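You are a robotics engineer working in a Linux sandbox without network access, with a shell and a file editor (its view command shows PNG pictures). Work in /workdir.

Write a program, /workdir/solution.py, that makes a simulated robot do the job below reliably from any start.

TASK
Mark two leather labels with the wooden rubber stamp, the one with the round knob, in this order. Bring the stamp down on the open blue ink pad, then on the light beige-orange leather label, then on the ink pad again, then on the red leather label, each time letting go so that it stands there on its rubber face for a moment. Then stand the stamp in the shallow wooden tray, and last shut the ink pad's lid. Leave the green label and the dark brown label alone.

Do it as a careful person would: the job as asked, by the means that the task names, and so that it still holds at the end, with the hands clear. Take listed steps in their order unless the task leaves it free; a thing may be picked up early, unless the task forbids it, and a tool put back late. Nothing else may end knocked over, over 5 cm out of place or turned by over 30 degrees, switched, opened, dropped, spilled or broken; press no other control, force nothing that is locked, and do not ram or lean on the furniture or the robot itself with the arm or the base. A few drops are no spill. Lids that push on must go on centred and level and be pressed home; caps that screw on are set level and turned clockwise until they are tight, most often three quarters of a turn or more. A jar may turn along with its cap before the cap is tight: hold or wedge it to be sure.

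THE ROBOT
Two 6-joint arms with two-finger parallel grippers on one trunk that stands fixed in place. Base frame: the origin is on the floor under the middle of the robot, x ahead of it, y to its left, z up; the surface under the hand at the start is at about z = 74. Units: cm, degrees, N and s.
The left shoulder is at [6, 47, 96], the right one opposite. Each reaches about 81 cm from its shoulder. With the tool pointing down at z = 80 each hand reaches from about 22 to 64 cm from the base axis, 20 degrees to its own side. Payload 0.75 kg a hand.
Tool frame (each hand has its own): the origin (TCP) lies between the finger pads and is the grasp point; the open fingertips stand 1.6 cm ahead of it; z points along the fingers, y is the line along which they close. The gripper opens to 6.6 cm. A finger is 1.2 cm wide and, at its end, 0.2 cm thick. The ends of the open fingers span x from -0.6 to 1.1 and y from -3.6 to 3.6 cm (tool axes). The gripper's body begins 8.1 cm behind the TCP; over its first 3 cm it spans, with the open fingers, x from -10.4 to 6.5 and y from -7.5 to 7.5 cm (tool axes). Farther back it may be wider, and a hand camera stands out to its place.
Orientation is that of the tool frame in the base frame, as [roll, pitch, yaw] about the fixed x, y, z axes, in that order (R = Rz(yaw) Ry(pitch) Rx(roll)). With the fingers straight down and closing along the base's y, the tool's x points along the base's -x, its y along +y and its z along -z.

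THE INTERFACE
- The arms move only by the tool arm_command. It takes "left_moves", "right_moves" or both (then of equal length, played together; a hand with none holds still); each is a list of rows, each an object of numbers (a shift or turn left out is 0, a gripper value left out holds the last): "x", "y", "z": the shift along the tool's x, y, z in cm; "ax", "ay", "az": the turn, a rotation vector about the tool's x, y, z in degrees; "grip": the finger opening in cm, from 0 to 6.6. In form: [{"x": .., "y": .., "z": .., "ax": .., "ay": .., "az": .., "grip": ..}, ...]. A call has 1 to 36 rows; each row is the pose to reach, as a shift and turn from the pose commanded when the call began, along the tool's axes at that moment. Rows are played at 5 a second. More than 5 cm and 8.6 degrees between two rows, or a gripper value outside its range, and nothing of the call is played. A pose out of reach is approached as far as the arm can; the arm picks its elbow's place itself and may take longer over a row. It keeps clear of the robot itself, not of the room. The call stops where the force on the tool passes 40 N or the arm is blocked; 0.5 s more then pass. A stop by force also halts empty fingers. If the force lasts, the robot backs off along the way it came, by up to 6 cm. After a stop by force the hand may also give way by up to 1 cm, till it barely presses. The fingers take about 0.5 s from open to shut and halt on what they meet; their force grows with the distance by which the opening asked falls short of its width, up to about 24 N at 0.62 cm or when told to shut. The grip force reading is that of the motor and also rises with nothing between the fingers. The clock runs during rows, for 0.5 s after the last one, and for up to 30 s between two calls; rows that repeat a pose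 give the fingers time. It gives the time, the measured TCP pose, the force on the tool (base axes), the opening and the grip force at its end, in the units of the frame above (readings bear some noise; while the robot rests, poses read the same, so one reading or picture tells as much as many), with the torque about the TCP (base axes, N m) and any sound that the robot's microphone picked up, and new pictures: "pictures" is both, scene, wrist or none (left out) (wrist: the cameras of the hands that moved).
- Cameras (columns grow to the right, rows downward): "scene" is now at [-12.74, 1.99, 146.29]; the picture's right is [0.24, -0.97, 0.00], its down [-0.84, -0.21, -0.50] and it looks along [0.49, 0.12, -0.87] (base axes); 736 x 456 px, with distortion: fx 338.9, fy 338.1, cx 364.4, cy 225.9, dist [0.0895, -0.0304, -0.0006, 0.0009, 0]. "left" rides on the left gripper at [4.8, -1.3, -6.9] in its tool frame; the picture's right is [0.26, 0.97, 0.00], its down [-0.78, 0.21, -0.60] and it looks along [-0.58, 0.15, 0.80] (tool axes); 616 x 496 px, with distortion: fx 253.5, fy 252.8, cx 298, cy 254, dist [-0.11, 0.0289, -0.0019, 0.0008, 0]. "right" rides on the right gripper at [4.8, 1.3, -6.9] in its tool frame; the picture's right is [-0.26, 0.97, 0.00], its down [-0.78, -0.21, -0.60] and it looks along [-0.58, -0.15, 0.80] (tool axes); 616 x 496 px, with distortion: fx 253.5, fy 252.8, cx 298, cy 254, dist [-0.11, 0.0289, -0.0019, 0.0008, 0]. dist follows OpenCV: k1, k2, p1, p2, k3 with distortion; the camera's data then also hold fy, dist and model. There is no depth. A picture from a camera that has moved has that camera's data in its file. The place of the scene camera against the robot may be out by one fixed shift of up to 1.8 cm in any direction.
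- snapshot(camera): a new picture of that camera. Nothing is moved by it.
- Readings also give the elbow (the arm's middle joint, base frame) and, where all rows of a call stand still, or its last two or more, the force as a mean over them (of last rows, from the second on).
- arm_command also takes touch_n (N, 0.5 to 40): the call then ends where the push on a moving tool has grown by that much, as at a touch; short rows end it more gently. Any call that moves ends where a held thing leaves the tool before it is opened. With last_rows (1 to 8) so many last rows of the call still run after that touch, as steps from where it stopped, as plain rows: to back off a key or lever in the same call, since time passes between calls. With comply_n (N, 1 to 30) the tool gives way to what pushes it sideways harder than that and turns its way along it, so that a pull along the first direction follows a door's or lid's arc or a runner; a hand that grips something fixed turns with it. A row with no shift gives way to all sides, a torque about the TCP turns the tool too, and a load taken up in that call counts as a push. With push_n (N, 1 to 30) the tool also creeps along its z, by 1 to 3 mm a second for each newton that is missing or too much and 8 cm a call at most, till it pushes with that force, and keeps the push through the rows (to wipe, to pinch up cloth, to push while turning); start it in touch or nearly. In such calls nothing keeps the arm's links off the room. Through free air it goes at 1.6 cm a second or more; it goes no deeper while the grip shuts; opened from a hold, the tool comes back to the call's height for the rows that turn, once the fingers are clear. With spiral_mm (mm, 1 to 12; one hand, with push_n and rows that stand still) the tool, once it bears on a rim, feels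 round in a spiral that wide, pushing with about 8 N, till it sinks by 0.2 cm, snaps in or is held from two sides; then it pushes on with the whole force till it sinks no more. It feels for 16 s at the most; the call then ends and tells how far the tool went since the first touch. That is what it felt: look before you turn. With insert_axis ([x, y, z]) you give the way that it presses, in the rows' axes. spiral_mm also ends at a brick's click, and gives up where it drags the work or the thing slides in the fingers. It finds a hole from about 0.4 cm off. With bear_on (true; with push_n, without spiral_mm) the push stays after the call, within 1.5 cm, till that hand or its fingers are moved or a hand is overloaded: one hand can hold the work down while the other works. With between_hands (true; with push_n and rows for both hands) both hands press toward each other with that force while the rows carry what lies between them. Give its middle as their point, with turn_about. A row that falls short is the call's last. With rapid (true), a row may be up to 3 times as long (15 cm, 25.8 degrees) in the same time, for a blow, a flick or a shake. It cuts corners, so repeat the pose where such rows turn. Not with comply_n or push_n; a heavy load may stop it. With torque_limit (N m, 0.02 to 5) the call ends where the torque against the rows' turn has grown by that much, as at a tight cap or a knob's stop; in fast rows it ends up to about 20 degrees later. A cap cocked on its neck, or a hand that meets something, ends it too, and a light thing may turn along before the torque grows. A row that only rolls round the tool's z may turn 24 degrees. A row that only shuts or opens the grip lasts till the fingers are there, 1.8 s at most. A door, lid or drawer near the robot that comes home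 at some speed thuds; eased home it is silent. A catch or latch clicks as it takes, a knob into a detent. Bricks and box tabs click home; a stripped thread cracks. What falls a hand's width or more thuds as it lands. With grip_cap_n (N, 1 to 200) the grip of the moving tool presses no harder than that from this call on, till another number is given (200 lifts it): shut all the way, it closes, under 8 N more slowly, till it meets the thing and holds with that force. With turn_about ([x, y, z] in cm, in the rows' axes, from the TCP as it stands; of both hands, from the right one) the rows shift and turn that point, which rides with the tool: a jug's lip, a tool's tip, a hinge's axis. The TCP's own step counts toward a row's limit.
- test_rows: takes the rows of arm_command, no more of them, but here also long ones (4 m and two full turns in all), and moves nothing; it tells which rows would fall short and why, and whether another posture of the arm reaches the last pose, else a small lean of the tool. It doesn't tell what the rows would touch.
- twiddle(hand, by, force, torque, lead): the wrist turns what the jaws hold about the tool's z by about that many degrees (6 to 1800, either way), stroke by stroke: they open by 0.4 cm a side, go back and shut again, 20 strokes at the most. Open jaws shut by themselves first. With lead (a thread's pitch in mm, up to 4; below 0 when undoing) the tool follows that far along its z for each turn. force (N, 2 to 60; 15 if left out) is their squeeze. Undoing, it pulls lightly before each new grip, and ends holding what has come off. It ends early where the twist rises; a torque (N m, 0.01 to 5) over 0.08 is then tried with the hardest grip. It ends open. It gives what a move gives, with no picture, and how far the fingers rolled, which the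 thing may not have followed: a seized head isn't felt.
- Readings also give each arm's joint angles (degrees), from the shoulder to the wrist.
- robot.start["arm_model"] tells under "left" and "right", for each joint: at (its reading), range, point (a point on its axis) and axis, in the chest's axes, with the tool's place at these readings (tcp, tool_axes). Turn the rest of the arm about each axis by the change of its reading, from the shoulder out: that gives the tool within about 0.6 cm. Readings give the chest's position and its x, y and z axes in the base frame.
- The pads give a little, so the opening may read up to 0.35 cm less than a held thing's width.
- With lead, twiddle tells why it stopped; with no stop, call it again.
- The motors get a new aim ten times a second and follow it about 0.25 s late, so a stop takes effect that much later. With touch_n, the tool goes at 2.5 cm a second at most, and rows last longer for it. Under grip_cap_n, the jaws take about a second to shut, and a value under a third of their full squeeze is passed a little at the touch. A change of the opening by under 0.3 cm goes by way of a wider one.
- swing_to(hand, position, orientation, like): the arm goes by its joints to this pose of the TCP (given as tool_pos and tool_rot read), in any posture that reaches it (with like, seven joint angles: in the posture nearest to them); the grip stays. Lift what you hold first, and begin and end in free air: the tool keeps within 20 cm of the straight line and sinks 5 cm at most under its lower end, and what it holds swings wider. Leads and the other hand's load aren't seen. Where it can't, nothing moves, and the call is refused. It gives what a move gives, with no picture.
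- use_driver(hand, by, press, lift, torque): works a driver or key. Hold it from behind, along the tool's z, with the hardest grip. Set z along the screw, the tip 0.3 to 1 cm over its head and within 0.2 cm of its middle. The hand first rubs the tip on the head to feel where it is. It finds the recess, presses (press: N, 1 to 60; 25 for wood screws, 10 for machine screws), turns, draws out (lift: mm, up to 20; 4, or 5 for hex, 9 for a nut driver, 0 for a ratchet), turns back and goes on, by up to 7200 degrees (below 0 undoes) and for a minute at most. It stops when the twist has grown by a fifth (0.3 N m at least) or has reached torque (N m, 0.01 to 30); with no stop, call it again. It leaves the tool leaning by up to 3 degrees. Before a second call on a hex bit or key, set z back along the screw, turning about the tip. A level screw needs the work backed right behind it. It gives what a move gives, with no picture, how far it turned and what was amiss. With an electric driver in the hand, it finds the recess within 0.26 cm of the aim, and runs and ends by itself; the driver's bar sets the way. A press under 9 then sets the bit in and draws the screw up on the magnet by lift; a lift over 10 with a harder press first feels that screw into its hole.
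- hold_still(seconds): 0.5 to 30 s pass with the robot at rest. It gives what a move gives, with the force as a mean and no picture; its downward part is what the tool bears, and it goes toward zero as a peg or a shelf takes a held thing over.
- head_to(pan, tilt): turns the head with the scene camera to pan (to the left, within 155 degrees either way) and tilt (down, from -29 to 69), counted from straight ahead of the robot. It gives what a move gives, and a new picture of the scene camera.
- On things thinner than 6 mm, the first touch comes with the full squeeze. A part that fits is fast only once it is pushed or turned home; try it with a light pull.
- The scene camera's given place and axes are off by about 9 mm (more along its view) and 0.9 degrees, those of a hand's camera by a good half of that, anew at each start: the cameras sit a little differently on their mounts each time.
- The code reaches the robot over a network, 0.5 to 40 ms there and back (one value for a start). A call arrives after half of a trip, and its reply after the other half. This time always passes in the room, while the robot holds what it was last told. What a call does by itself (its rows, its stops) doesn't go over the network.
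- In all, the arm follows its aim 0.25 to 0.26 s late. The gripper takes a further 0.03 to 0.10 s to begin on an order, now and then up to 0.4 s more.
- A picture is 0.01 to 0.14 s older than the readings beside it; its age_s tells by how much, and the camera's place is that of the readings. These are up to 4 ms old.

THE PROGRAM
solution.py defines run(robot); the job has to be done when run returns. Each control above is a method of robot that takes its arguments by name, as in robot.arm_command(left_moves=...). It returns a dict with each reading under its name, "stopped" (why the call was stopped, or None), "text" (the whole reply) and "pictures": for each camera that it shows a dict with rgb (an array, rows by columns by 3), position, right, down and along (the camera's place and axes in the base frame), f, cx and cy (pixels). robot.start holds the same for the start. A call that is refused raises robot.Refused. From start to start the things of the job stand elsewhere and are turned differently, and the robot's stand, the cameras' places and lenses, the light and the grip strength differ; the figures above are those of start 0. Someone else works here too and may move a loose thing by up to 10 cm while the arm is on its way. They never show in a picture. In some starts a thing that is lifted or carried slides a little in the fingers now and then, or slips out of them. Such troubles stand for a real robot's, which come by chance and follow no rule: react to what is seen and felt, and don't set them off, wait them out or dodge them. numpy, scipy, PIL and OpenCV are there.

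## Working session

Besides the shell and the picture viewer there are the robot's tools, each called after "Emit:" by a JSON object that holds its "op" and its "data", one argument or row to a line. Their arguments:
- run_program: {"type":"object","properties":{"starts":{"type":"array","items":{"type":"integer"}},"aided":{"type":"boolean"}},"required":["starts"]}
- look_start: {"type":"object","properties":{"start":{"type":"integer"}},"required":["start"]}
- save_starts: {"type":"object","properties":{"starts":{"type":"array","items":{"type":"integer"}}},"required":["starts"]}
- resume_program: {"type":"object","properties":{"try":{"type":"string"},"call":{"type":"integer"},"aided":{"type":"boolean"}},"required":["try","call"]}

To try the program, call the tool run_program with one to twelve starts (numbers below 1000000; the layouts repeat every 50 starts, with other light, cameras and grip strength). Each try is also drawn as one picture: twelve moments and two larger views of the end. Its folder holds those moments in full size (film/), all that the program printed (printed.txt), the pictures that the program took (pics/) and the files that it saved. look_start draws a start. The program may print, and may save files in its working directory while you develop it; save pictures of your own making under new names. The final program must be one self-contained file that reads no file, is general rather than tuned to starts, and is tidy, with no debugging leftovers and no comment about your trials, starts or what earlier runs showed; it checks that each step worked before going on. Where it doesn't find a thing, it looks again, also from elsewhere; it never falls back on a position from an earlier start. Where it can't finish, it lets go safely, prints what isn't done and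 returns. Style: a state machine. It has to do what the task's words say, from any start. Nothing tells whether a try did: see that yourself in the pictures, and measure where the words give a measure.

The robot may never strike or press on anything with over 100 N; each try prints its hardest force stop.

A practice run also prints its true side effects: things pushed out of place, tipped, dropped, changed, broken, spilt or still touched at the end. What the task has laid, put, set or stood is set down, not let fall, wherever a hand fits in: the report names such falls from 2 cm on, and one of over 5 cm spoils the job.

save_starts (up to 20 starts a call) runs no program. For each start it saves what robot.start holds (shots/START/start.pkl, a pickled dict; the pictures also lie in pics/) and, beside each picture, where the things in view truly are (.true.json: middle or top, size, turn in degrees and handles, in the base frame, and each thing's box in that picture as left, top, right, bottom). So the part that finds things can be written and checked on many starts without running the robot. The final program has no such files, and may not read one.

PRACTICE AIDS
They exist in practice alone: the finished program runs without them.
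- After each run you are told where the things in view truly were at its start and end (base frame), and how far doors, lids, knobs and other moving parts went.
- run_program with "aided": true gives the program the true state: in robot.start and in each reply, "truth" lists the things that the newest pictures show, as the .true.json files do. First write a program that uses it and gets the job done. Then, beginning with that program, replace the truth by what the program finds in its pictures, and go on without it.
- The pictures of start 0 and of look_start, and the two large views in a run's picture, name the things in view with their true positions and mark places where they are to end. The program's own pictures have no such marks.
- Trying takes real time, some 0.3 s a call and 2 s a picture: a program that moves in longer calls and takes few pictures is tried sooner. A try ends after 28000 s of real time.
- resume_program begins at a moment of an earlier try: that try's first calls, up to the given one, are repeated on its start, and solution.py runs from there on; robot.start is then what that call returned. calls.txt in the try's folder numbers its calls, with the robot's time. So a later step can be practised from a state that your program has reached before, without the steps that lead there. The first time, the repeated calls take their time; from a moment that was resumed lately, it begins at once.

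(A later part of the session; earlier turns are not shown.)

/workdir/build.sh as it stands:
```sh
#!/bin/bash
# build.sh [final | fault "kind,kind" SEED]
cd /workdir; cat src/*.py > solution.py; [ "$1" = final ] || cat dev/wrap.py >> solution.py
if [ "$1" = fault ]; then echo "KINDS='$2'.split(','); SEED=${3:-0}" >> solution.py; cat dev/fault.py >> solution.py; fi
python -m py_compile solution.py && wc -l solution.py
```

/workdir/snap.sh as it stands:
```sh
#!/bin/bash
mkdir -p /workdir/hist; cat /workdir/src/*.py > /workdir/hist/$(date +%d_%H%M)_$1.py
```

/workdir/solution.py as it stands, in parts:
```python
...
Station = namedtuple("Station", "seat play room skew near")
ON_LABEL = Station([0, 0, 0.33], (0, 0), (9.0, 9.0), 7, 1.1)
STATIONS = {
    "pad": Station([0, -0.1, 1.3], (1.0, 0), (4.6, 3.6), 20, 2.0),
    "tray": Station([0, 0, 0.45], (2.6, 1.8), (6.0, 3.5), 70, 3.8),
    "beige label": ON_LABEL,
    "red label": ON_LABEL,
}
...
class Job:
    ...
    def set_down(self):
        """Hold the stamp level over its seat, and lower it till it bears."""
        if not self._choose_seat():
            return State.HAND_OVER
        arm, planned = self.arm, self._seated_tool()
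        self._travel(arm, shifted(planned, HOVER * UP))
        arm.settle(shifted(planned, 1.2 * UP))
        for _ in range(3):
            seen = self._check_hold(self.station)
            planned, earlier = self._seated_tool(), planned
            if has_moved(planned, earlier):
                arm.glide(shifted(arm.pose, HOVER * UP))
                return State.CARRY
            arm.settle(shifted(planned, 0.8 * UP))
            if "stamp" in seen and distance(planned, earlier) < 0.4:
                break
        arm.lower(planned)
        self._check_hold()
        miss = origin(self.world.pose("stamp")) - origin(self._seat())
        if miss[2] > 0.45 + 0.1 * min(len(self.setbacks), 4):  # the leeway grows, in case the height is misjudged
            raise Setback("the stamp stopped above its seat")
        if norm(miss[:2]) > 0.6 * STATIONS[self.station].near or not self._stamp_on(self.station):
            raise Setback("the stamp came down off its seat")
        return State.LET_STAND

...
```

```bash
cd /workdir && cat src/50_arm.py src/60_world.py
```

```text
# ---------------------------------------------------------------------------
# The arms
# ---------------------------------------------------------------------------

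class Link:
    """The robot's controls and its newest readings."""

    def __init__(self, robot):
        self.robot, self.readings = robot, robot.start

    def call(self, control, **arguments):
        try:
            reply = getattr(self.robot, control)(**arguments)
        except self.robot.Refused as refusal:
            raise Setback(f"{control} was refused: {refusal}") from refusal
        self.readings = {**self.readings, **reply}
        return reply


def overreach(joints):
    """By how much postures lie beyond the range in which the arm works well."""
    _, rise, bend, roll, pitch, spin = np.moveaxis(joints, -1, 0)
    return np.max([rise - 72, 22 - bend, bend - 155, np.abs(roll) - 78, np.abs(roll) - 2.5 * np.abs(pitch),
                   12 - np.abs(pitch), np.abs(pitch - 10) - 105, np.abs(spin) - 160], axis=0)


def strain(joints, slack=0.0):
    """A cost that grows as postures get awkward, and is infinite for those out of range."""
    _, _, bend, roll, pitch, spin = np.moveaxis(joints, -1, 0)
    cost = (2 * ramp(bend, 55, 15) ** 2 + 1.5 * ramp(np.abs(pitch), 35, 5) ** 2
            + (roll / 60) ** 2 + (spin / 110) ** 2)
    excess = overreach(joints)
    return np.where(excess > slack, np.inf, cost + np.maximum(excess, 0))


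class Arm:
    """One arm. Its joint angles are the true ones, as far as the cameras have shown their offsets."""

    FRICTION = np.array([0.18, 1.05, 0.48, 0.08, 0.3, 0.15])
    SAG = np.array([0.0, 0.4, 0.0, 0.0, 0.2, 0.0])
    LIMITS = np.array([[-170, -60, 14, -80, -98, -168], [170, 95, 170, 80, 120, 168]])
    ROWS_A_CALL = 22

    def __init__(self, link, side):
        self.link, self.side = link, side
        self.outward = 1 if side == "left" else -1
        model = link.readings["arm_model"][side]
        points = np.add(model["point"], link.readings["chest position"])
        self.shoulder = points[1]
        self.lengths = [norm(points[3] - points[1]), norm(points[5] - points[3]),
                        norm(np.subtract(model["tcp"], model["point"][5]))]
        sense = np.sign(model["axis"][0][2])
        self.senses = np.array([sense, 1, 1, sense, 1, sense])
        self.zeros = (lean(points[3] - points[1]) - model["at"][1]) * np.array([0, 1, -1, 0, 0, 0])
        self.lag_rising, self.lag_falling = self.SAG - self.FRICTION, self.SAG + self.FRICTION
        self.offsets = np.zeros(6)
        self.commanded = self.reading

    @property
    def reading(self):
        rotation = Rotation.from_euler("xyz", self.link.readings[self.side + "_tool_rot"], degrees=True)
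        return make_pose(self.link.readings[self.side + "_tool_pos"], rotation.as_matrix())

    @property
    def joints(self):
        """The joint angles, made finer by the reading of the tool's position."""
        joints = np.delete(self.link.readings[self.side + "_joint angles"], 2) * self.senses + self.zeros
        gains = self._jacobian(joints)[:3]
        miss = origin(self.reading) - origin(self.forward(joints))
        return joints + gains.T @ np.linalg.solve(gains @ gains.T + 0.01 * np.eye(3), miss) + self.offsets

    @property
    def pose(self):
        return self.forward(self.joints)

    @property
    def opening(self):
        return self.link.readings[self.side + "_gripper_width"]

    @property
    def push(self):
        """The upward force on the hand, with the joints' friction in it."""
        return self.link.readings[self.side + "_force"][2]

    @property
    def shape(self):
        return hand_shape(round(self.opening, 1))

    def forward(self, joints):
        swivel, rise, bend, roll, pitch, spin = np.moveaxis(joints, -1, 0)
        upper = rot_z(swivel) @ rot_y(rise)
        fore = upper @ rot_y(bend)
        tool = fore @ rot_z(roll) @ rot_y(pitch) @ rot_z(spin)
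        reach = sum(link[..., 2] * length for link, length in zip((upper, fore, tool), self.lengths))
        return make_pose(self.shoulder + reach, tool)

    def _jacobian(self, joints):
        return difference(self.forward(joints + 0.01 * np.eye(6)), self.forward(joints)).T / 0.01

    def solve(self, poses):
        """Joint angles for tool poses; where one is too far, those of the stretched arm."""
        upper, fore, hand = self.lengths
        wrist = origin(poses) - hand * poses[..., :3, 2] - self.shoulder
        span = np.clip(norm(wrist, axis=-1), 5, upper + fore - 0.01)
        bend = np.degrees(np.arccos((span ** 2 - upper ** 2 - fore ** 2) / (2 * upper * fore)))
        rise = lean(wrist) - np.degrees(np.arccos((span ** 2 + upper ** 2 - fore ** 2) / (2 * upper * span)))
        rest = rot_y(-rise - bend) @ rot_z(-bearing(wrist)) @ poses[..., :3, :3]
        roll = wrap(bearing(rest[..., 2]), 180)
        rest = rot_z(-roll) @ rest
        pitch = bearing(rest[..., [2, 0], 2])
        spin = bearing((rot_y(-pitch) @ rest)[..., 0])
        return np.stack([bearing(wrist), rise, bend, roll, pitch, spin], axis=-1)

    def solve_near(self, pose, joints):
        """Joint angles for a pose, found from nearby ones; at a joint's limit, the tool's turn gives way."""
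        weights = 1 / np.array([0.05, 0.05, 0.05, 1, 1, 1, 100, 100, 100, 12, 100, 100])
        return least_squares(lambda angles: weights * np.r_[difference(self.forward(angles), pose), angles - joints],
                             np.clip(joints, *self.LIMITS),
                             lambda angles: weights[:, None] * np.r_[self._jacobian(angles), np.eye(6)],
                             bounds=self.LIMITS, xtol=1e-5, ftol=1e-5).x

    def between(self, first, last, stride):
        """Postures on the straight way between two, for rows of at most stride."""
        travel = distance(self.forward(first), self.forward(last)) / stride
        rows = int(np.ceil(max(1, travel, np.abs(last - first).max() / (2 + 2 * stride))))
        return list(np.linspace(first, last, rows + 1)[1:])

    def _play(self, poses, **grip):
        steps = []
        for before, pose in zip([self.commanded, *poses], poses):
            change = difference(pose, before)
            count = int(max(norm(change[:3]) / 4.6, norm(change[3:]) / 7.5)) + 1
            steps += [nudged(before, change * (k + 1) / count) for k in range(count)]
        for first in range(0, len(steps), self.ROWS_A_CALL):
            batch = np.array(steps[first:first + self.ROWS_A_CALL])
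            rows = [dict(zip(("x", "y", "z", "ax", "ay", "az"), row), **grip)
                    for row in difference(inv(self.commanded) @ batch, np.eye(4)).tolist()]
            reply = self.link.call("arm_command", **{self.side + "_moves": rows})
            self.commanded = self.reading
            if reply["stopped"]:
                raise Setback(f"the {self.side} arm was stopped: {reply['stopped']}")
            if "out of reach" in reply["text"]:
                raise FellShort(f"the {self.side} arm fell short")
            self.commanded = batch[-1]

    def _aim(self, joints, ways):
        """The pose to command so that joints which move these ways come to rest at the angles."""
        lag = (self.lag_rising * (1 + ways) + self.lag_falling * (1 - ways)) / 2
        return self.forward(joints - self.offsets - lag)

    def follow(self, path, in_touch=False):
        """Go through postures, leading the joints by their lag, which is learnt in free air."""
        ways = np.clip(np.diff([self.joints, *path], axis=0) / 0.05, -1, 1)
        self._play(self._aim(np.array(path), ways))
        if not in_touch:
            miss = np.clip(self.joints - path[-1], -0.6, 0.6) * (np.abs(ways[-1]) == 1)
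            self.lag_rising = self.lag_rising + miss * (0.5 + 0.25 * ways[-1])
            self.lag_falling = self.lag_falling + miss * (0.5 - 0.25 * ways[-1])

    def glide(self, pose, stride=1.0, in_touch=False):
        """Go a short way."""
        joints = self.joints
        self.follow(self.between(joints, self.solve_near(pose, joints), stride), in_touch)

    def trace(self, poses):
        """Go through poses that lie close together, pushing something along."""
        path = [self.joints]
        for pose in poses:
            path.append(self.solve_near(pose, path[-1]))
        self.follow(path[1:], in_touch=True)

    def settle(self, pose):
        """Go a short way, and make up for what is missing."""
        for _ in range(3):
            self.glide(pose)
            if distance(self.pose, pose) < 0.2:
                break

    def relax(self):
        """Stop pushing, and stay put."""
        self._play([self._aim(self.joints, 0)])

    def grip(self, opening):
        self._play([self.commanded] * 3, grip=opening)

    def lower(self, pose, most=1.5):
        """Go down to a pose and on till something bears the hand, press lightly, and ease off."""
        spoke = origin(pose) - self.shoulder
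        downward = np.r_[spoke[:2] * spoke[2] / (spoke[:2] @ spoke[:2]), -1]  # the arc along which the shoulder gives
        self.glide(shifted(pose, 0.25 * UP), stride=0.4, in_touch=True)
        heights = [origin(self.pose)[2]]
        while heights[-1] > origin(pose)[2] - most:
            self._play([shifted(self.commanded, 0.3 * downward)])
            heights.append(origin(self.pose)[2])
            pressing = self.push > 12 and heights[-2] - heights[-1] < 0.2
            if pressing or (len(heights) > 3 and heights[-3] - heights[-1] < 0.2):
                self._play([shifted(self.commanded, -0.8 * downward)])
                return
        raise Setback("nothing bore the stamp where it should have")


# ---------------------------------------------------------------------------
# Where things are
# ---------------------------------------------------------------------------

CAMERAS = ("scene", *SIDES)
LANDMARKS = tuple(name for name in SHAPES if name != "stamp")
BYSTANDERS = ("green label", "brown label", "row counter")


def slopes(function, values):
    return (np.array([function(values + step) for step in 1e-3 * np.eye(len(values))]) - function(values)).T / 1e-3


class Filter:
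    """A Kalman filter over named blocks of numbers."""

    GATE = 30.0

    def __init__(self, sizes):
        ends = np.cumsum(list(sizes.values()))
        self.index = {name: np.arange(end - size, end) for (name, size), end in zip(sizes.items(), ends)}
        self.state, self.covariance = np.zeros(ends[-1]), np.eye(ends[-1])

    def value(self, name):
        return self.state[self.index[name]]

    def spread(self, name, function):
        """How uncertain a function of the named values is."""
        index = self.index[name]
        gains = slopes(function, self.state[index])
        return np.sqrt(np.diag(gains @ self.covariance[np.ix_(index, index)] @ gains.T))

    def reset(self, name, value, spread):
        index = self.index[name]
        self.state[index] = value
        self.covariance[index] = self.covariance[:, index] = 0
        self.loosen(name, spread)

    def loosen(self, name, spread):
        self.covariance[self.index[name], self.index[name]] += np.square(spread)

    def update(self, names, miss, noise):
        """Take in a measurement, given as its miss for the named values, unless it is too surprising."""
        index = np.concatenate([self.index[name] for name in names])
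        state = self.state
        for _ in range(3):
            slope = -slopes(miss, state[index])
            surprise = miss(state[index]) + slope @ (state - self.state)[index]
            expected = slope @ self.covariance[np.ix_(index, index)] @ slope.T + noise
            gain = self.covariance[:, index] @ slope.T @ inv(expected)
            state = self.state + gain @ surprise
        if surprise @ inv(expected) @ surprise > self.GATE:
            return False
        self.state, self.covariance = state, self.covariance - gain @ expected @ gain.T
        return True


class World:
    """The things' poses and the cameras' errors, kept up to date from pictures.

    A camera's errors are the shift and turn of its mount and, on a hand, the offsets of the arm's joints.
    """

    SCENE_ERRORS = np.array([1.3, 1.3, 1.3, 1.0, 1.0, 1.0])
    HAND_ERRORS = np.array([0.45, 0.45, 0.45, 0.5, 0.5, 0.5, 0.9, 0.7, 0.9, 2.8, 2.0, 2.2])

    def __init__(self, link, arms):
        self.link, self.arms = link, arms
        self.filter = Filter({"scene": 6, **dict.fromkeys(SIDES, 12), **dict.fromkeys(LANDMARKS, 3)})
        for camera in CAMERAS:
            self.filter.reset(camera, 0, self.HAND_ERRORS if camera in SIDES else self.SCENE_ERRORS)
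        self.known = set()
        self.lid_angle = LID_OPEN
        self.holder = None
        self.stamp = None  # its pose: in the holder's tool axes if there is a holder, else in base axes
        self.views, self.placings = {}, {}

    @property
    def stamp_fallen(self):
        return not self.holder and "stamp" in self.known and lean(self.stamp[:3, 2]) > 30

    def shape(self, name):
        if name == "stamp" and self.stamp_fallen:
            return FALLEN_STAMP
        return pad_shape(self.lid_angle) if name == "pad" else SHAPES[name]

    def pose(self, name):
        if name == "stamp":
            return self.holder.pose @ self.stamp if self.holder else self.stamp
        return self._on_table(self.filter.value(name))

    def things(self, *but):
        return [(self.shape(name), self.pose(name)) for name in SHAPES if name in self.known and name not in but]

    def hand_stamp_to(self, holder):
        pose = self.pose("stamp")
        self.holder, self.stamp = holder, inv(holder.pose) @ pose if holder else pose

    def look(self, camera, wanted=()):
        """Take a picture, follow the known things in it, seek lost and wanted ones, and name those seen."""
        self._take_picture(camera)
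        seen = set()
        for name in LANDMARKS:  # the plain sightings go first, as they steady the camera
            if name in self.known and is_plain(match := self._track(camera, name, self.shape(name))):
                self._accept(camera, name, match)
                seen.add(name)
        rest = (self.known - {"stamp"}).union(wanted) - seen
        return seen | {name for name in SHAPES if name in rest and self._spot(camera, name, name in wanted)}

    def measure_lid(self, camera):
        """Find the lid's angle in a new picture, and tell whether that worked."""
        self.look(camera)
        merits = {angle: merit(self._track(camera, "pad", pad_shape(angle)))
                  for angle in (0, 7, 15, *range(25, LID_OPEN + 1, 10))}
        best = max(merits, key=lambda angle: merits[angle] + 0.04 * (angle == self.lid_angle))
        if merits[best] > 0.75:
            self.lid_angle = best
        return merits[best] > 0.75

    @staticmethod
    def _on_table(place):
        return make_pose([place[0], place[1], TABLE_Z], rot_z(place[2]))

    def _ground(self, point):
        """The place under a point on which the stamp would rest."""
        for name, half_size in (("pad", [5.5, 3.6]), ("tray", [7.0, 4.5])):
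            if name in self.known and np.all(np.abs(apply(inv(self.pose(name)), point)[:2]) < half_size):
                return np.r_[point[:2], TABLE_Z + STATIONS[name].seat[2]]
        return np.r_[point[:2], TABLE_Z + 0.15]

    def _take_picture(self, camera):
        """Keep a new view, and how its true pose depends on the camera's errors."""
        view = View(self.link.call("snapshot", camera=camera)["pictures"][camera])
        arm, given = self.arms.get(camera), view.pose
        if arm:
            joints = arm.joints - arm.offsets
            view.mount = inv(arm.forward(joints)) @ given
            self.placings[camera] = lambda errors: arm.forward(joints + errors[6:]) @ nudged(view.mount, errors[:6])
        else:
            self.placings[camera] = lambda errors: nudged(given, errors)
        view.pose = self.placings[camera](self.filter.value(camera))
        before, self.views[camera] = self.views.get(camera), view
        if arm and before:
            travel = min(3 + distance(view.pose, before.pose) + 0.3 * angle_between(view.pose, before.pose), 40)
            self.filter.loosen(camera, travel * np.repeat([0, 0, 0.003, 0.008], 3))
        elif arm:
            self._sight_fingertips(camera)

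    def _sight_fingertips(self, camera):
        """The open fingers show how far a hand's camera sits from its given place."""
        view = self.views[camera]
        shifts = grid(around(1.0, 0.1), around(1.0, 0.1), [0]) @ view.pose[:3, :3].T
        _, start = sweep(view, FINGERTIPS, view.pose @ inv(view.mount), shifts)
        match = fit(view, FINGERTIPS, start, np.repeat([0.8, 0.2], 3))
        if match.visible > 0.6 and match.support > 0.7:
            def miss(errors):
                return origin(match.pose - view.pose @ inv(nudged(view.mount, errors[:6])))

            self.filter.update([camera], miss, match.covariance[:3, :3])

    def _unsteadiness(self, camera):
        """How uncertain the shift and turn of a camera's newest view are."""
        placing, pose = self.placings[camera], self.views[camera].pose
        return self.filter.spread(camera, lambda errors: difference(placing(errors), pose))

    def _freedom(self, camera, height, tilt, turn):
        """How far a fit may give, where the thing itself is that unsure."""
        return np.hypot(1.5 * self._unsteadiness(camera), [2.0, 2.0, height, tilt, tilt, turn])

    def _spot(self, camera, name, wanted):
        """Tell whether a thing is seen; one that is wanted, or plainly gone from its place, is sought."""
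        old = NO_MATCH
        if name in self.known:
            old = self._track(camera, name, self.shape(name))
            if old.visible > 0.3 and old.support > 0.65 and self._accept(camera, name, old):
                return True
        if not wanted and (old.visible < 0.7 or name in BYSTANDERS):
            return False
        new = self._seek(camera, name)
        if name == "stamp" and self.holder:
            convincing = new.visible > 0.3 and new.support > 0.75
        else:
            convincing = is_plain(new) and merit(new) > min(merit(old) + 0.25, 0.88)
        return convincing and self._accept(camera, name, new)

    def _track(self, camera, name, shape):
        """Match a thing close to where it is believed to be."""
        view, pose, others = self.views[camera], self.pose(name), self.things(name)
        points = view.outline(shape, pose, 60)[0]
        if not len(points) or view.in_sight(apply(pose, points), others).mean() < 0.3:
            return NO_MATCH
        firm, loose = self._freedom(camera, 0.3, 0.7, 8.0), self._freedom(camera, 1.0, 6.0, 8.0)
        across = around(min(1.0 + 0.025 * norm(firm[3:5]) * distance(pose, view.pose), 9.0), 0.7 * shape.grain)
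        shifts = grid(across, across, [0]) @ view.pose[:3, :3].T

        def attempts(start, freedom):
            swept = sweep(view, shape, start, shifts)[1]
            return [fit(view, shape, first, freedom, others, slack)
                    for first, slack in ((start, 0.6), (start, 2.0), (swept, 1.4))]

        if name != "stamp":
            return max(attempts(pose, firm), key=merit)
        if self.holder or self.stamp_fallen:
            return max(attempts(pose, loose), key=merit)
        upright = max(attempts(make_pose(self._ground(origin(pose)), rot_z(bearing(pose[:, 0]))), firm), key=merit)
        if upright.support > 0.8 or camera == "scene":
            return upright
        return max(upright, *attempts(pose, loose), key=merit)

    def _seek(self, camera, name):
        """Match a thing anywhere it may have got to."""
        view, shape, others = self.views[camera], self.shape(name), self.things(name)
        firm, loose = self._freedom(camera, 0.3, 0.7, 15), self._freedom(camera, 1.0, 8.0, 15)
        tiles, stance = TILES, np.eye(4)
        if name in self.known:
            tiles = TILES[norm((TILES - origin(self.pose(name)))[:, :2], axis=1) < 16]
            stance = make_pose(rotation=rot_z(bearing(self.pose(name)[:, 0])))
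        if name != "stamp":
            return seek(view, shape, tiles, turned(stance, 360 if name == "pad" else 180), firm, others)
        if self.holder:
            tool = self.holder.pose
            shifts = grid(around(2.0, 0.3), [0], around(2.0, 0.3)) @ tool[:3, :3].T
            swings = tool @ make_pose(rotation=rot_y(around(60, 10))) @ self.stamp
            swept = sorted((sweep(view, shape, pose, shifts) for pose in swings), key=lambda pair: -pair[0])
            return max((fit(view, shape, pose, loose, others) for _, pose in swept[:4]), key=merit)
        tiles = [self._ground(tile) for tile in tiles]
        upright = seek(view, STAMP, tiles, turned(stance, 180), firm, others)
        if merit(upright) > 0.9:
            return upright
        freedom = firm if camera == "scene" else loose
        lying = max((seek(view, FALLEN_STAMP, tiles, turned(stance, 360), freedom, others)
                     for stance in STAMP_LYING), key=merit)
        return lying if merit(lying) > merit(upright) + 0.1 else upright

    def _accept(self, camera, name, match):
        """Take in a sighting, and tell whether it was believed; only a plain one may be a surprise."""
        view, placing = self.views[camera], self.placings[camera]
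        if name == "stamp":
            if camera == "scene" and not is_plain(match):
                return False
            self.stamp = inv(self.holder.pose) @ match.pose if self.holder else match.pose
        else:
            def miss(values):
                return difference(match.pose, view.pose @ inv(placing(values[3:])) @ self._on_table(values[:3]))

            sighting = (name, camera), miss, match.covariance
            if not is_plain(match):
                if norm(self._unsteadiness(camera)[3:]) > 2.5 or not self.filter.update(*sighting):
                    return False
            elif name not in self.known or not self.filter.update(*sighting):
                self.filter.reset(name, [*origin(match.pose)[:2], bearing(match.pose[:, 0])], [5, 5, 20])
                self.filter.update(*sighting)
            view.pose = placing(self.filter.value(camera))
            for arm in self.arms.values():
                arm.offsets = self.filter.value(arm.side)[6:]
        self.known.add(name)
        return True
```

```bash
cd /workdir && cat > e.py <<'EOF'
from dev.ed import *
sub('70','(9.0, 9.0), 7, 1.1)','(9.0, 9.0), 7, 1.3)')
sub('80','> 0.6 * STATIONS[self.station].near','> 0.55 * STATIONS[self.station].near')
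EOF
python e.py && ./snap.sh near13; ./build.sh final; awk 'length>120' solution.py; tail -5 solution.py; grep -n "truth\|open(\|pickle\|imwrite" solution.py; cat src/30_view.py src/40_match.py
```

```text
1639 solution.py
        return norm((origin(stamp) - station.seat)[:2]) < station.near and lean(stamp[:3, 2]) < 8


def run(robot):
    Job(robot).run()
# ---------------------------------------------------------------------------
# Pictures
# ---------------------------------------------------------------------------

HUES = {  # middle hue, spread of the hue, least saturation
    "wood": (31.0, 7.5, 0.28), "brown": (18.0, 5.0, 0.28), "red": (3.0, 8.0, 0.38),
    "green": (110.0, 40.0, 0.13), "pink": (-6.0, 10.0, 0.14),
}


def sample(image, pixels, outside=0.0):
    """The image's values at pixels (rows x columns x 2), interpolated."""
    return cv2.remap(image, pixels.astype(np.float32), None, cv2.INTER_LINEAR,
                     borderMode=cv2.BORDER_CONSTANT, borderValue=outside)


def camera_pose(picture):
    axes = np.array([picture["right"], picture["down"], picture["along"]]).T
    return make_pose(picture["position"], Rotation.from_matrix(axes).as_matrix())


class View:
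    """One picture: its lens, its pose, and where it shows which colour."""

    def __init__(self, picture):
        self.pose = camera_pose(picture)
        self.focal = np.array([picture["f"], picture.get("fy", picture["f"])])
        self.centre = np.array([picture["cx"], picture["cy"]])
        self.distortion = picture.get("dist", np.zeros(5))
        rgb = np.asarray(picture["rgb"], np.float32)
        self.size = np.array(rgb.shape[1::-1])
        self.image = rgb / self._table_white(rgb)
        self.shading = np.log(cv2.GaussianBlur(self.image.mean(axis=2), (0, 0), 0.7) + 0.05)
        self.colours = self._colour_maps()

    def _table_white(self, rgb):
        pixels = self.project(grid(range(22, 64), range(-40, 50), [TABLE_Z]))
        pixels = pixels[self.shows(pixels)]
        values = sample(rgb, pixels[None])[0] if len(pixels) > 200 else rgb[::4, ::4].reshape(-1, 3)
        level = values.min(axis=1)
        bright = values[level >= 0.75 * np.percentile(level, 95)]
        unclipped = bright[bright.max(axis=1) < 252]
        cast = np.median(unclipped if len(unclipped) > 20 else bright, axis=0) + 1
        return (cast / cast.mean() * (np.median(bright) + 1)).astype(np.float32)

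    def _colour_maps(self):
        smooth = cv2.GaussianBlur(self.image, (0, 0), 0.7)
        hue, saturation, value = cv2.split(cv2.cvtColor(smooth, cv2.COLOR_RGB2HSV))
        chroma = saturation * value
        maps = {name: (ramp(np.abs(wrap(hue - middle)), 1.2 * spread, 0.8 * spread)
                       * ramp(saturation, least - 0.04, least + 0.04) * ramp(chroma, 0.035, 0.065))
                for name, (middle, spread, least) in HUES.items()}
        bluish = ramp((smooth[..., 2] - smooth[..., 0]) / (value + 0.05), 0.09, 0.15)
        maps["blue"] = bluish * ramp(hue, 188, 196)
        maps["black"] = ramp(value, 0.44, 0.36) * ramp(chroma, 0.065, 0.035) * (1 - bluish)
        maps["white"] = ramp(value, 0.5, 0.6) * ramp(saturation, 0.12, 0.08)
        maps["dark"] = np.maximum(maps["black"], ramp(value, 0.3, 0.24))
        maps["wood or rubber"] = np.minimum(sum(maps[name] for name in ("wood", "brown", "red", "blue")), 1)
        return maps

    def rays(self, points):
        """Where points lie in the picture of an ideal lens of unit focal length."""
        local = (points - origin(self.pose)) @ self.pose[:3, :3]
        return local[..., :2] / np.maximum(local[..., 2:], 0.05)

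    def project(self, points):
        k1, k2, p1, p2 = self.distortion[:4]
        rays = self.rays(points)
        x, y = rays[..., 0], rays[..., 1]
        r2 = np.minimum(x * x + y * y, 3.5)
        gain = 1 + k1 * r2 + k2 * r2 * r2 + np.clip(2 * (p1 * y + p2 * x), -0.1, 0.1)
        return np.stack([x * gain + p2 * r2, y * gain + p1 * r2], -1) * self.focal + self.centre

    def shows(self, pixels, margin=4):
        return np.all((pixels >= margin) & (pixels < self.size - margin), axis=-1)

    def colour_at(self, colour, points):
        return sample(self.colours[colour], self.project(points)[None])[0]

    def scale(self, point):
        """Pixels per cm at a point."""
        return self.focal[0] / max((point - origin(self.pose)) @ self.pose[:3, 2], 3.0)

    def outline(self, shape, pose, count):
        """About count points along a shape's silhouette, their pixels and their outward normals."""
        hulls = []
        for part in shape.outlined:
            rays = self.rays(apply(pose, part))
            order = cv2.convexHull(rays.astype(np.float32), returnPoints=False)[:, 0]
            sides = np.roll(rays[order], -1, axis=0) - rays[order]
            lengths = norm(sides, axis=1) + 1e-9
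            hulls.append((part[order], rays[order], sides[:, ::-1] * [1, -1] / lengths[:, None], lengths))
        spacing = sum(hull[3].sum() for hull in hulls) / count
        points, tangents = [], []
        for hull in hulls:
            corners, _, outward, lengths = hull
            marks = np.interp(np.arange(spacing / 2, lengths.sum() - 1e-9, spacing),
                              np.r_[0, np.cumsum(lengths)], np.arange(len(lengths) + 1))
            side = marks.astype(int)
            along = corners[(side + 1) % len(corners)] - corners[side]
            spots = corners[side] + along * (marks - side)[:, None]
            rays = self.rays(apply(pose, spots)) + np.multiply.outer([0, 4 / self.focal[0]], outward[side])
            free = shape.telling(spots)
            for other in hulls:
                if other is not hull:
                    beyond = rays @ other[2].T - np.sum(other[1] * other[2], axis=1)
                    free &= np.all(beyond.max(axis=2) > 0.25 * spacing, axis=0)
            points.append(spots[free])
            tangents.append(along[free])
        points, tangents = np.vstack(points), np.vstack(tangents)
        pixels = self.project(apply(pose, points))
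        step = self.project(apply(pose, points + 0.01 * tangents)) - pixels
        return points, pixels, step[:, ::-1] * [1, -1] / (norm(step, axis=1, keepdims=True) + 1e-12)

    def in_sight(self, points, others):
        """Which points lie in the picture and behind none of the other (shape, pose) pairs."""
        clear = self.shows(self.project(points))
        for shape, pose in others:
            clear &= ~shape.hides(pose, origin(self.pose), points)
        return clear

    def camouflaged(self, shape, points, others):
        """Which of a shape's points are seen against another thing of the same colour."""
        eye, alike = origin(self.pose), np.zeros(len(points), bool)
        for other, pose in others:
            if other.colour == shape.colour or shape is FALLEN_STAMP:
                alike |= other.hides(pose, eye, eye + 10 * (points - eye), margin=0.7)
        return alike

    def edges(self, colour, pixels, normals, reach, camouflaged):
        """For each outline point, how far out the colour's edge lies, and whether there is one."""
        steps = np.arange(-reach - 5, reach + 3.1, 0.5)
        lines = pixels[:, None] + normals[:, None] * steps[:, None]
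        shade = sample(self.image, lines)
        own = sample(self.colours[colour], lines)
        blocked = np.maximum(own * ~camouflaged[:, None], sample(self.colours["black"], lines, outside=1.0))
        middle = np.arange(10, len(steps) - 6)
        slope = np.zeros(own.shape)
        slope[:, 1:-1] = norm(shade[:, 2:] - shade[:, :-2], axis=2)
        slope = cv2.GaussianBlur(slope, (5, 1), 1.0)
        inner = np.max([own[:, middle - k] for k in (3, 6, 10)], axis=0)
        outer = 1 - np.mean([blocked[:, middle + k] for k in (4, 6)], axis=0)
        peak = (slope[:, middle] >= slope[:, middle - 1]) & (slope[:, middle] > slope[:, middle + 1])
        quality = slope[:, middle] * peak * (inner > 0.5) * (outer > 0.5)
        best = np.argmax(quality * (1 - 0.5 * (steps[middle] / reach) ** 2), axis=1)
        rows = np.arange(len(pixels))
        before, top, after = (slope[rows, middle[best] + k] for k in (-1, 0, 1))
        fine = np.clip(0.25 * (after - before) / (2 * top - before - after + 1e-9), -0.5, 0.5)
        return steps[middle[best]] + fine, quality[rows, best] > 0.005 + 0.03 * norm(shade[rows, middle[best]], axis=1)


# ---------------------------------------------------------------------------
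# Fitting shapes to a picture
# ---------------------------------------------------------------------------

# Of the outline, the share `visible` is in sight, and of that the share `support` lies on an edge.
Match = namedtuple("Match", "pose covariance visible support")
NO_MATCH = Match(None, None, 0.0, 0.0)

SHAPE_NOISE = np.diag(np.repeat([0.06, 0.6], 3) ** 2)
TILE = 6.0
TILES = grid(np.arange(19, 68, TILE), np.arange(-45, 46, TILE), [TABLE_Z])


def sweep(view, shape, pose, shifts):
    """Of a pose's shifted copies, the one whose outline best encloses the colour, and its score."""
    points, _, normals = view.outline(shape, pose, 40 + 10 * len(shape.outlined))
    pixels = view.project(apply(pose, points) + shifts[:, None])
    step = normals * max(1.5, 0.8 * shape.grain * view.scale(origin(pose)))
    colour = view.colours[shape.colour]
    sameness = sample(colour, pixels + step, 1.0)
    if not shape.flat:
        contrast = np.ptp([sample(view.shading, pixels + k * step) for k in (-0.7, 0, 0.7)], axis=0)
        sameness *= 1 - 0.8 * ramp(contrast, 0.08, 0.25) * view.shows(pixels)
    scores = np.mean(sample(colour, pixels - step) * (1 - sameness), axis=1)
    return scores.max(), shifted(pose, shifts[scores.argmax()])


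def fit(view, shape, start, freedom, others=(), slack=2.0):
    """Pull a shape's outline onto the picture's edges; freedom is how far its pose may give."""
    pose, change, stiffness = start, np.zeros(6), np.diag(np.power(freedom, -2.0))
    scale = view.scale(apply(start, shape.middle))
    stages = np.array([2.0, 1.4, 1.0, 0.6, 0.3, 0.2, 0.15])
    for reach in np.maximum(stages[stages <= slack] * shape.grain * scale, 2.5):
        points, pixels, normals = view.outline(shape, pose, 100 + 30 * len(shape.outlined))
        spots = apply(pose, points)
        camouflaged = view.camouflaged(shape, spots, others)
        offsets, found = view.edges(shape.colour, pixels, normals, reach, camouflaged & ~shape.flat)
        visible = view.in_sight(spots, others) & (found | ~(camouflaged & shape.flat))
        visible &= found | (sample(view.colours["dark"], (pixels + 3 * normals)[None])[0] < 0.5)
        visible &= sample(view.colours["black"], (pixels + 3.5 * normals)[None])[0] < 0.5
        found &= visible
        if found.sum() < 15:
            return Match(start, None, visible.mean(), 0.0)
        points, normals, edge = points[found], normals[found], (pixels + normals * offsets[:, None])[found]
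        noise = reach / 3
        for _ in range(3):
            spots = apply(pose, points)
            pixels = view.project(spots)
            misses = np.sum((edge - pixels) * normals, axis=1)
            gains = np.sum((view.project(spots + 1e-3 * np.eye(3)[:, None]) - pixels) * normals, axis=2).T / 1e-3
            jacobian = np.c_[gains, np.radians(np.cross(spots - origin(pose), gains))]
            weighted = jacobian.T / (noise ** 2 + misses ** 2) / 9  # neighbouring points err alike
            information = weighted @ jacobian + stiffness
            change = change + np.linalg.solve(information, weighted @ misses - stiffness @ change)
            pose = nudged(start, change)
    support = np.sum(np.abs(misses) < 0.6 + 0.06 * scale) / visible.sum()
    depth = np.pad(0.012 * (origin(pose) - origin(view.pose)), (0, 3))
    return Match(pose, inv(information) + np.outer(depth, depth) + SHAPE_NOISE, visible.mean(), support)


def merit(match):
    return match.support * match.visible ** 0.3


def is_plain(match):
    return match.visible > 0.6 and merit(match) > 0.78


def may_be_look_alike(shape, match):
    """Wooden and red clutter at the back of the table can mimic a flat thing's outline, though not flawlessly."""
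    return shape.flat and shape.colour in ("wood", "red") and origin(match.pose)[0] > 50 and merit(match) < 0.92


def turned(stance, period):
    """A way of resting on the table, turned to every side."""
    return make_pose(rotation=rot_z(np.arange(-period / 2, period / 2, 15))) @ stance


def seek(view, shape, tiles, stances, freedom, others):
    """The best match on some tiles of the table, for a thing that rests in one of the stances."""
    shifts = grid(around(TILE / 2, shape.grain), around(TILE / 2, shape.grain), [0])
    height = apply(stances[0], shape.middle)[2]
    candidates = []
    for tile in tiles:
        if view.colour_at(shape.colour, tile + 1.5 * shifts + height * UP).mean() > 0.03:
            swept = [sweep(view, shape, shifted(stance, tile), shifts) for stance in stances]
            candidates += sorted(swept, key=lambda pair: -pair[0])[:2]
    candidates.sort(key=lambda pair: -pair[0])
    matches = [fit(view, shape, pose, freedom, others) for score, pose in candidates[:10] if score > 0.25]
    return max((match for match in matches if not may_be_look_alike(shape, match)), key=merit, default=NO_MATCH)
```

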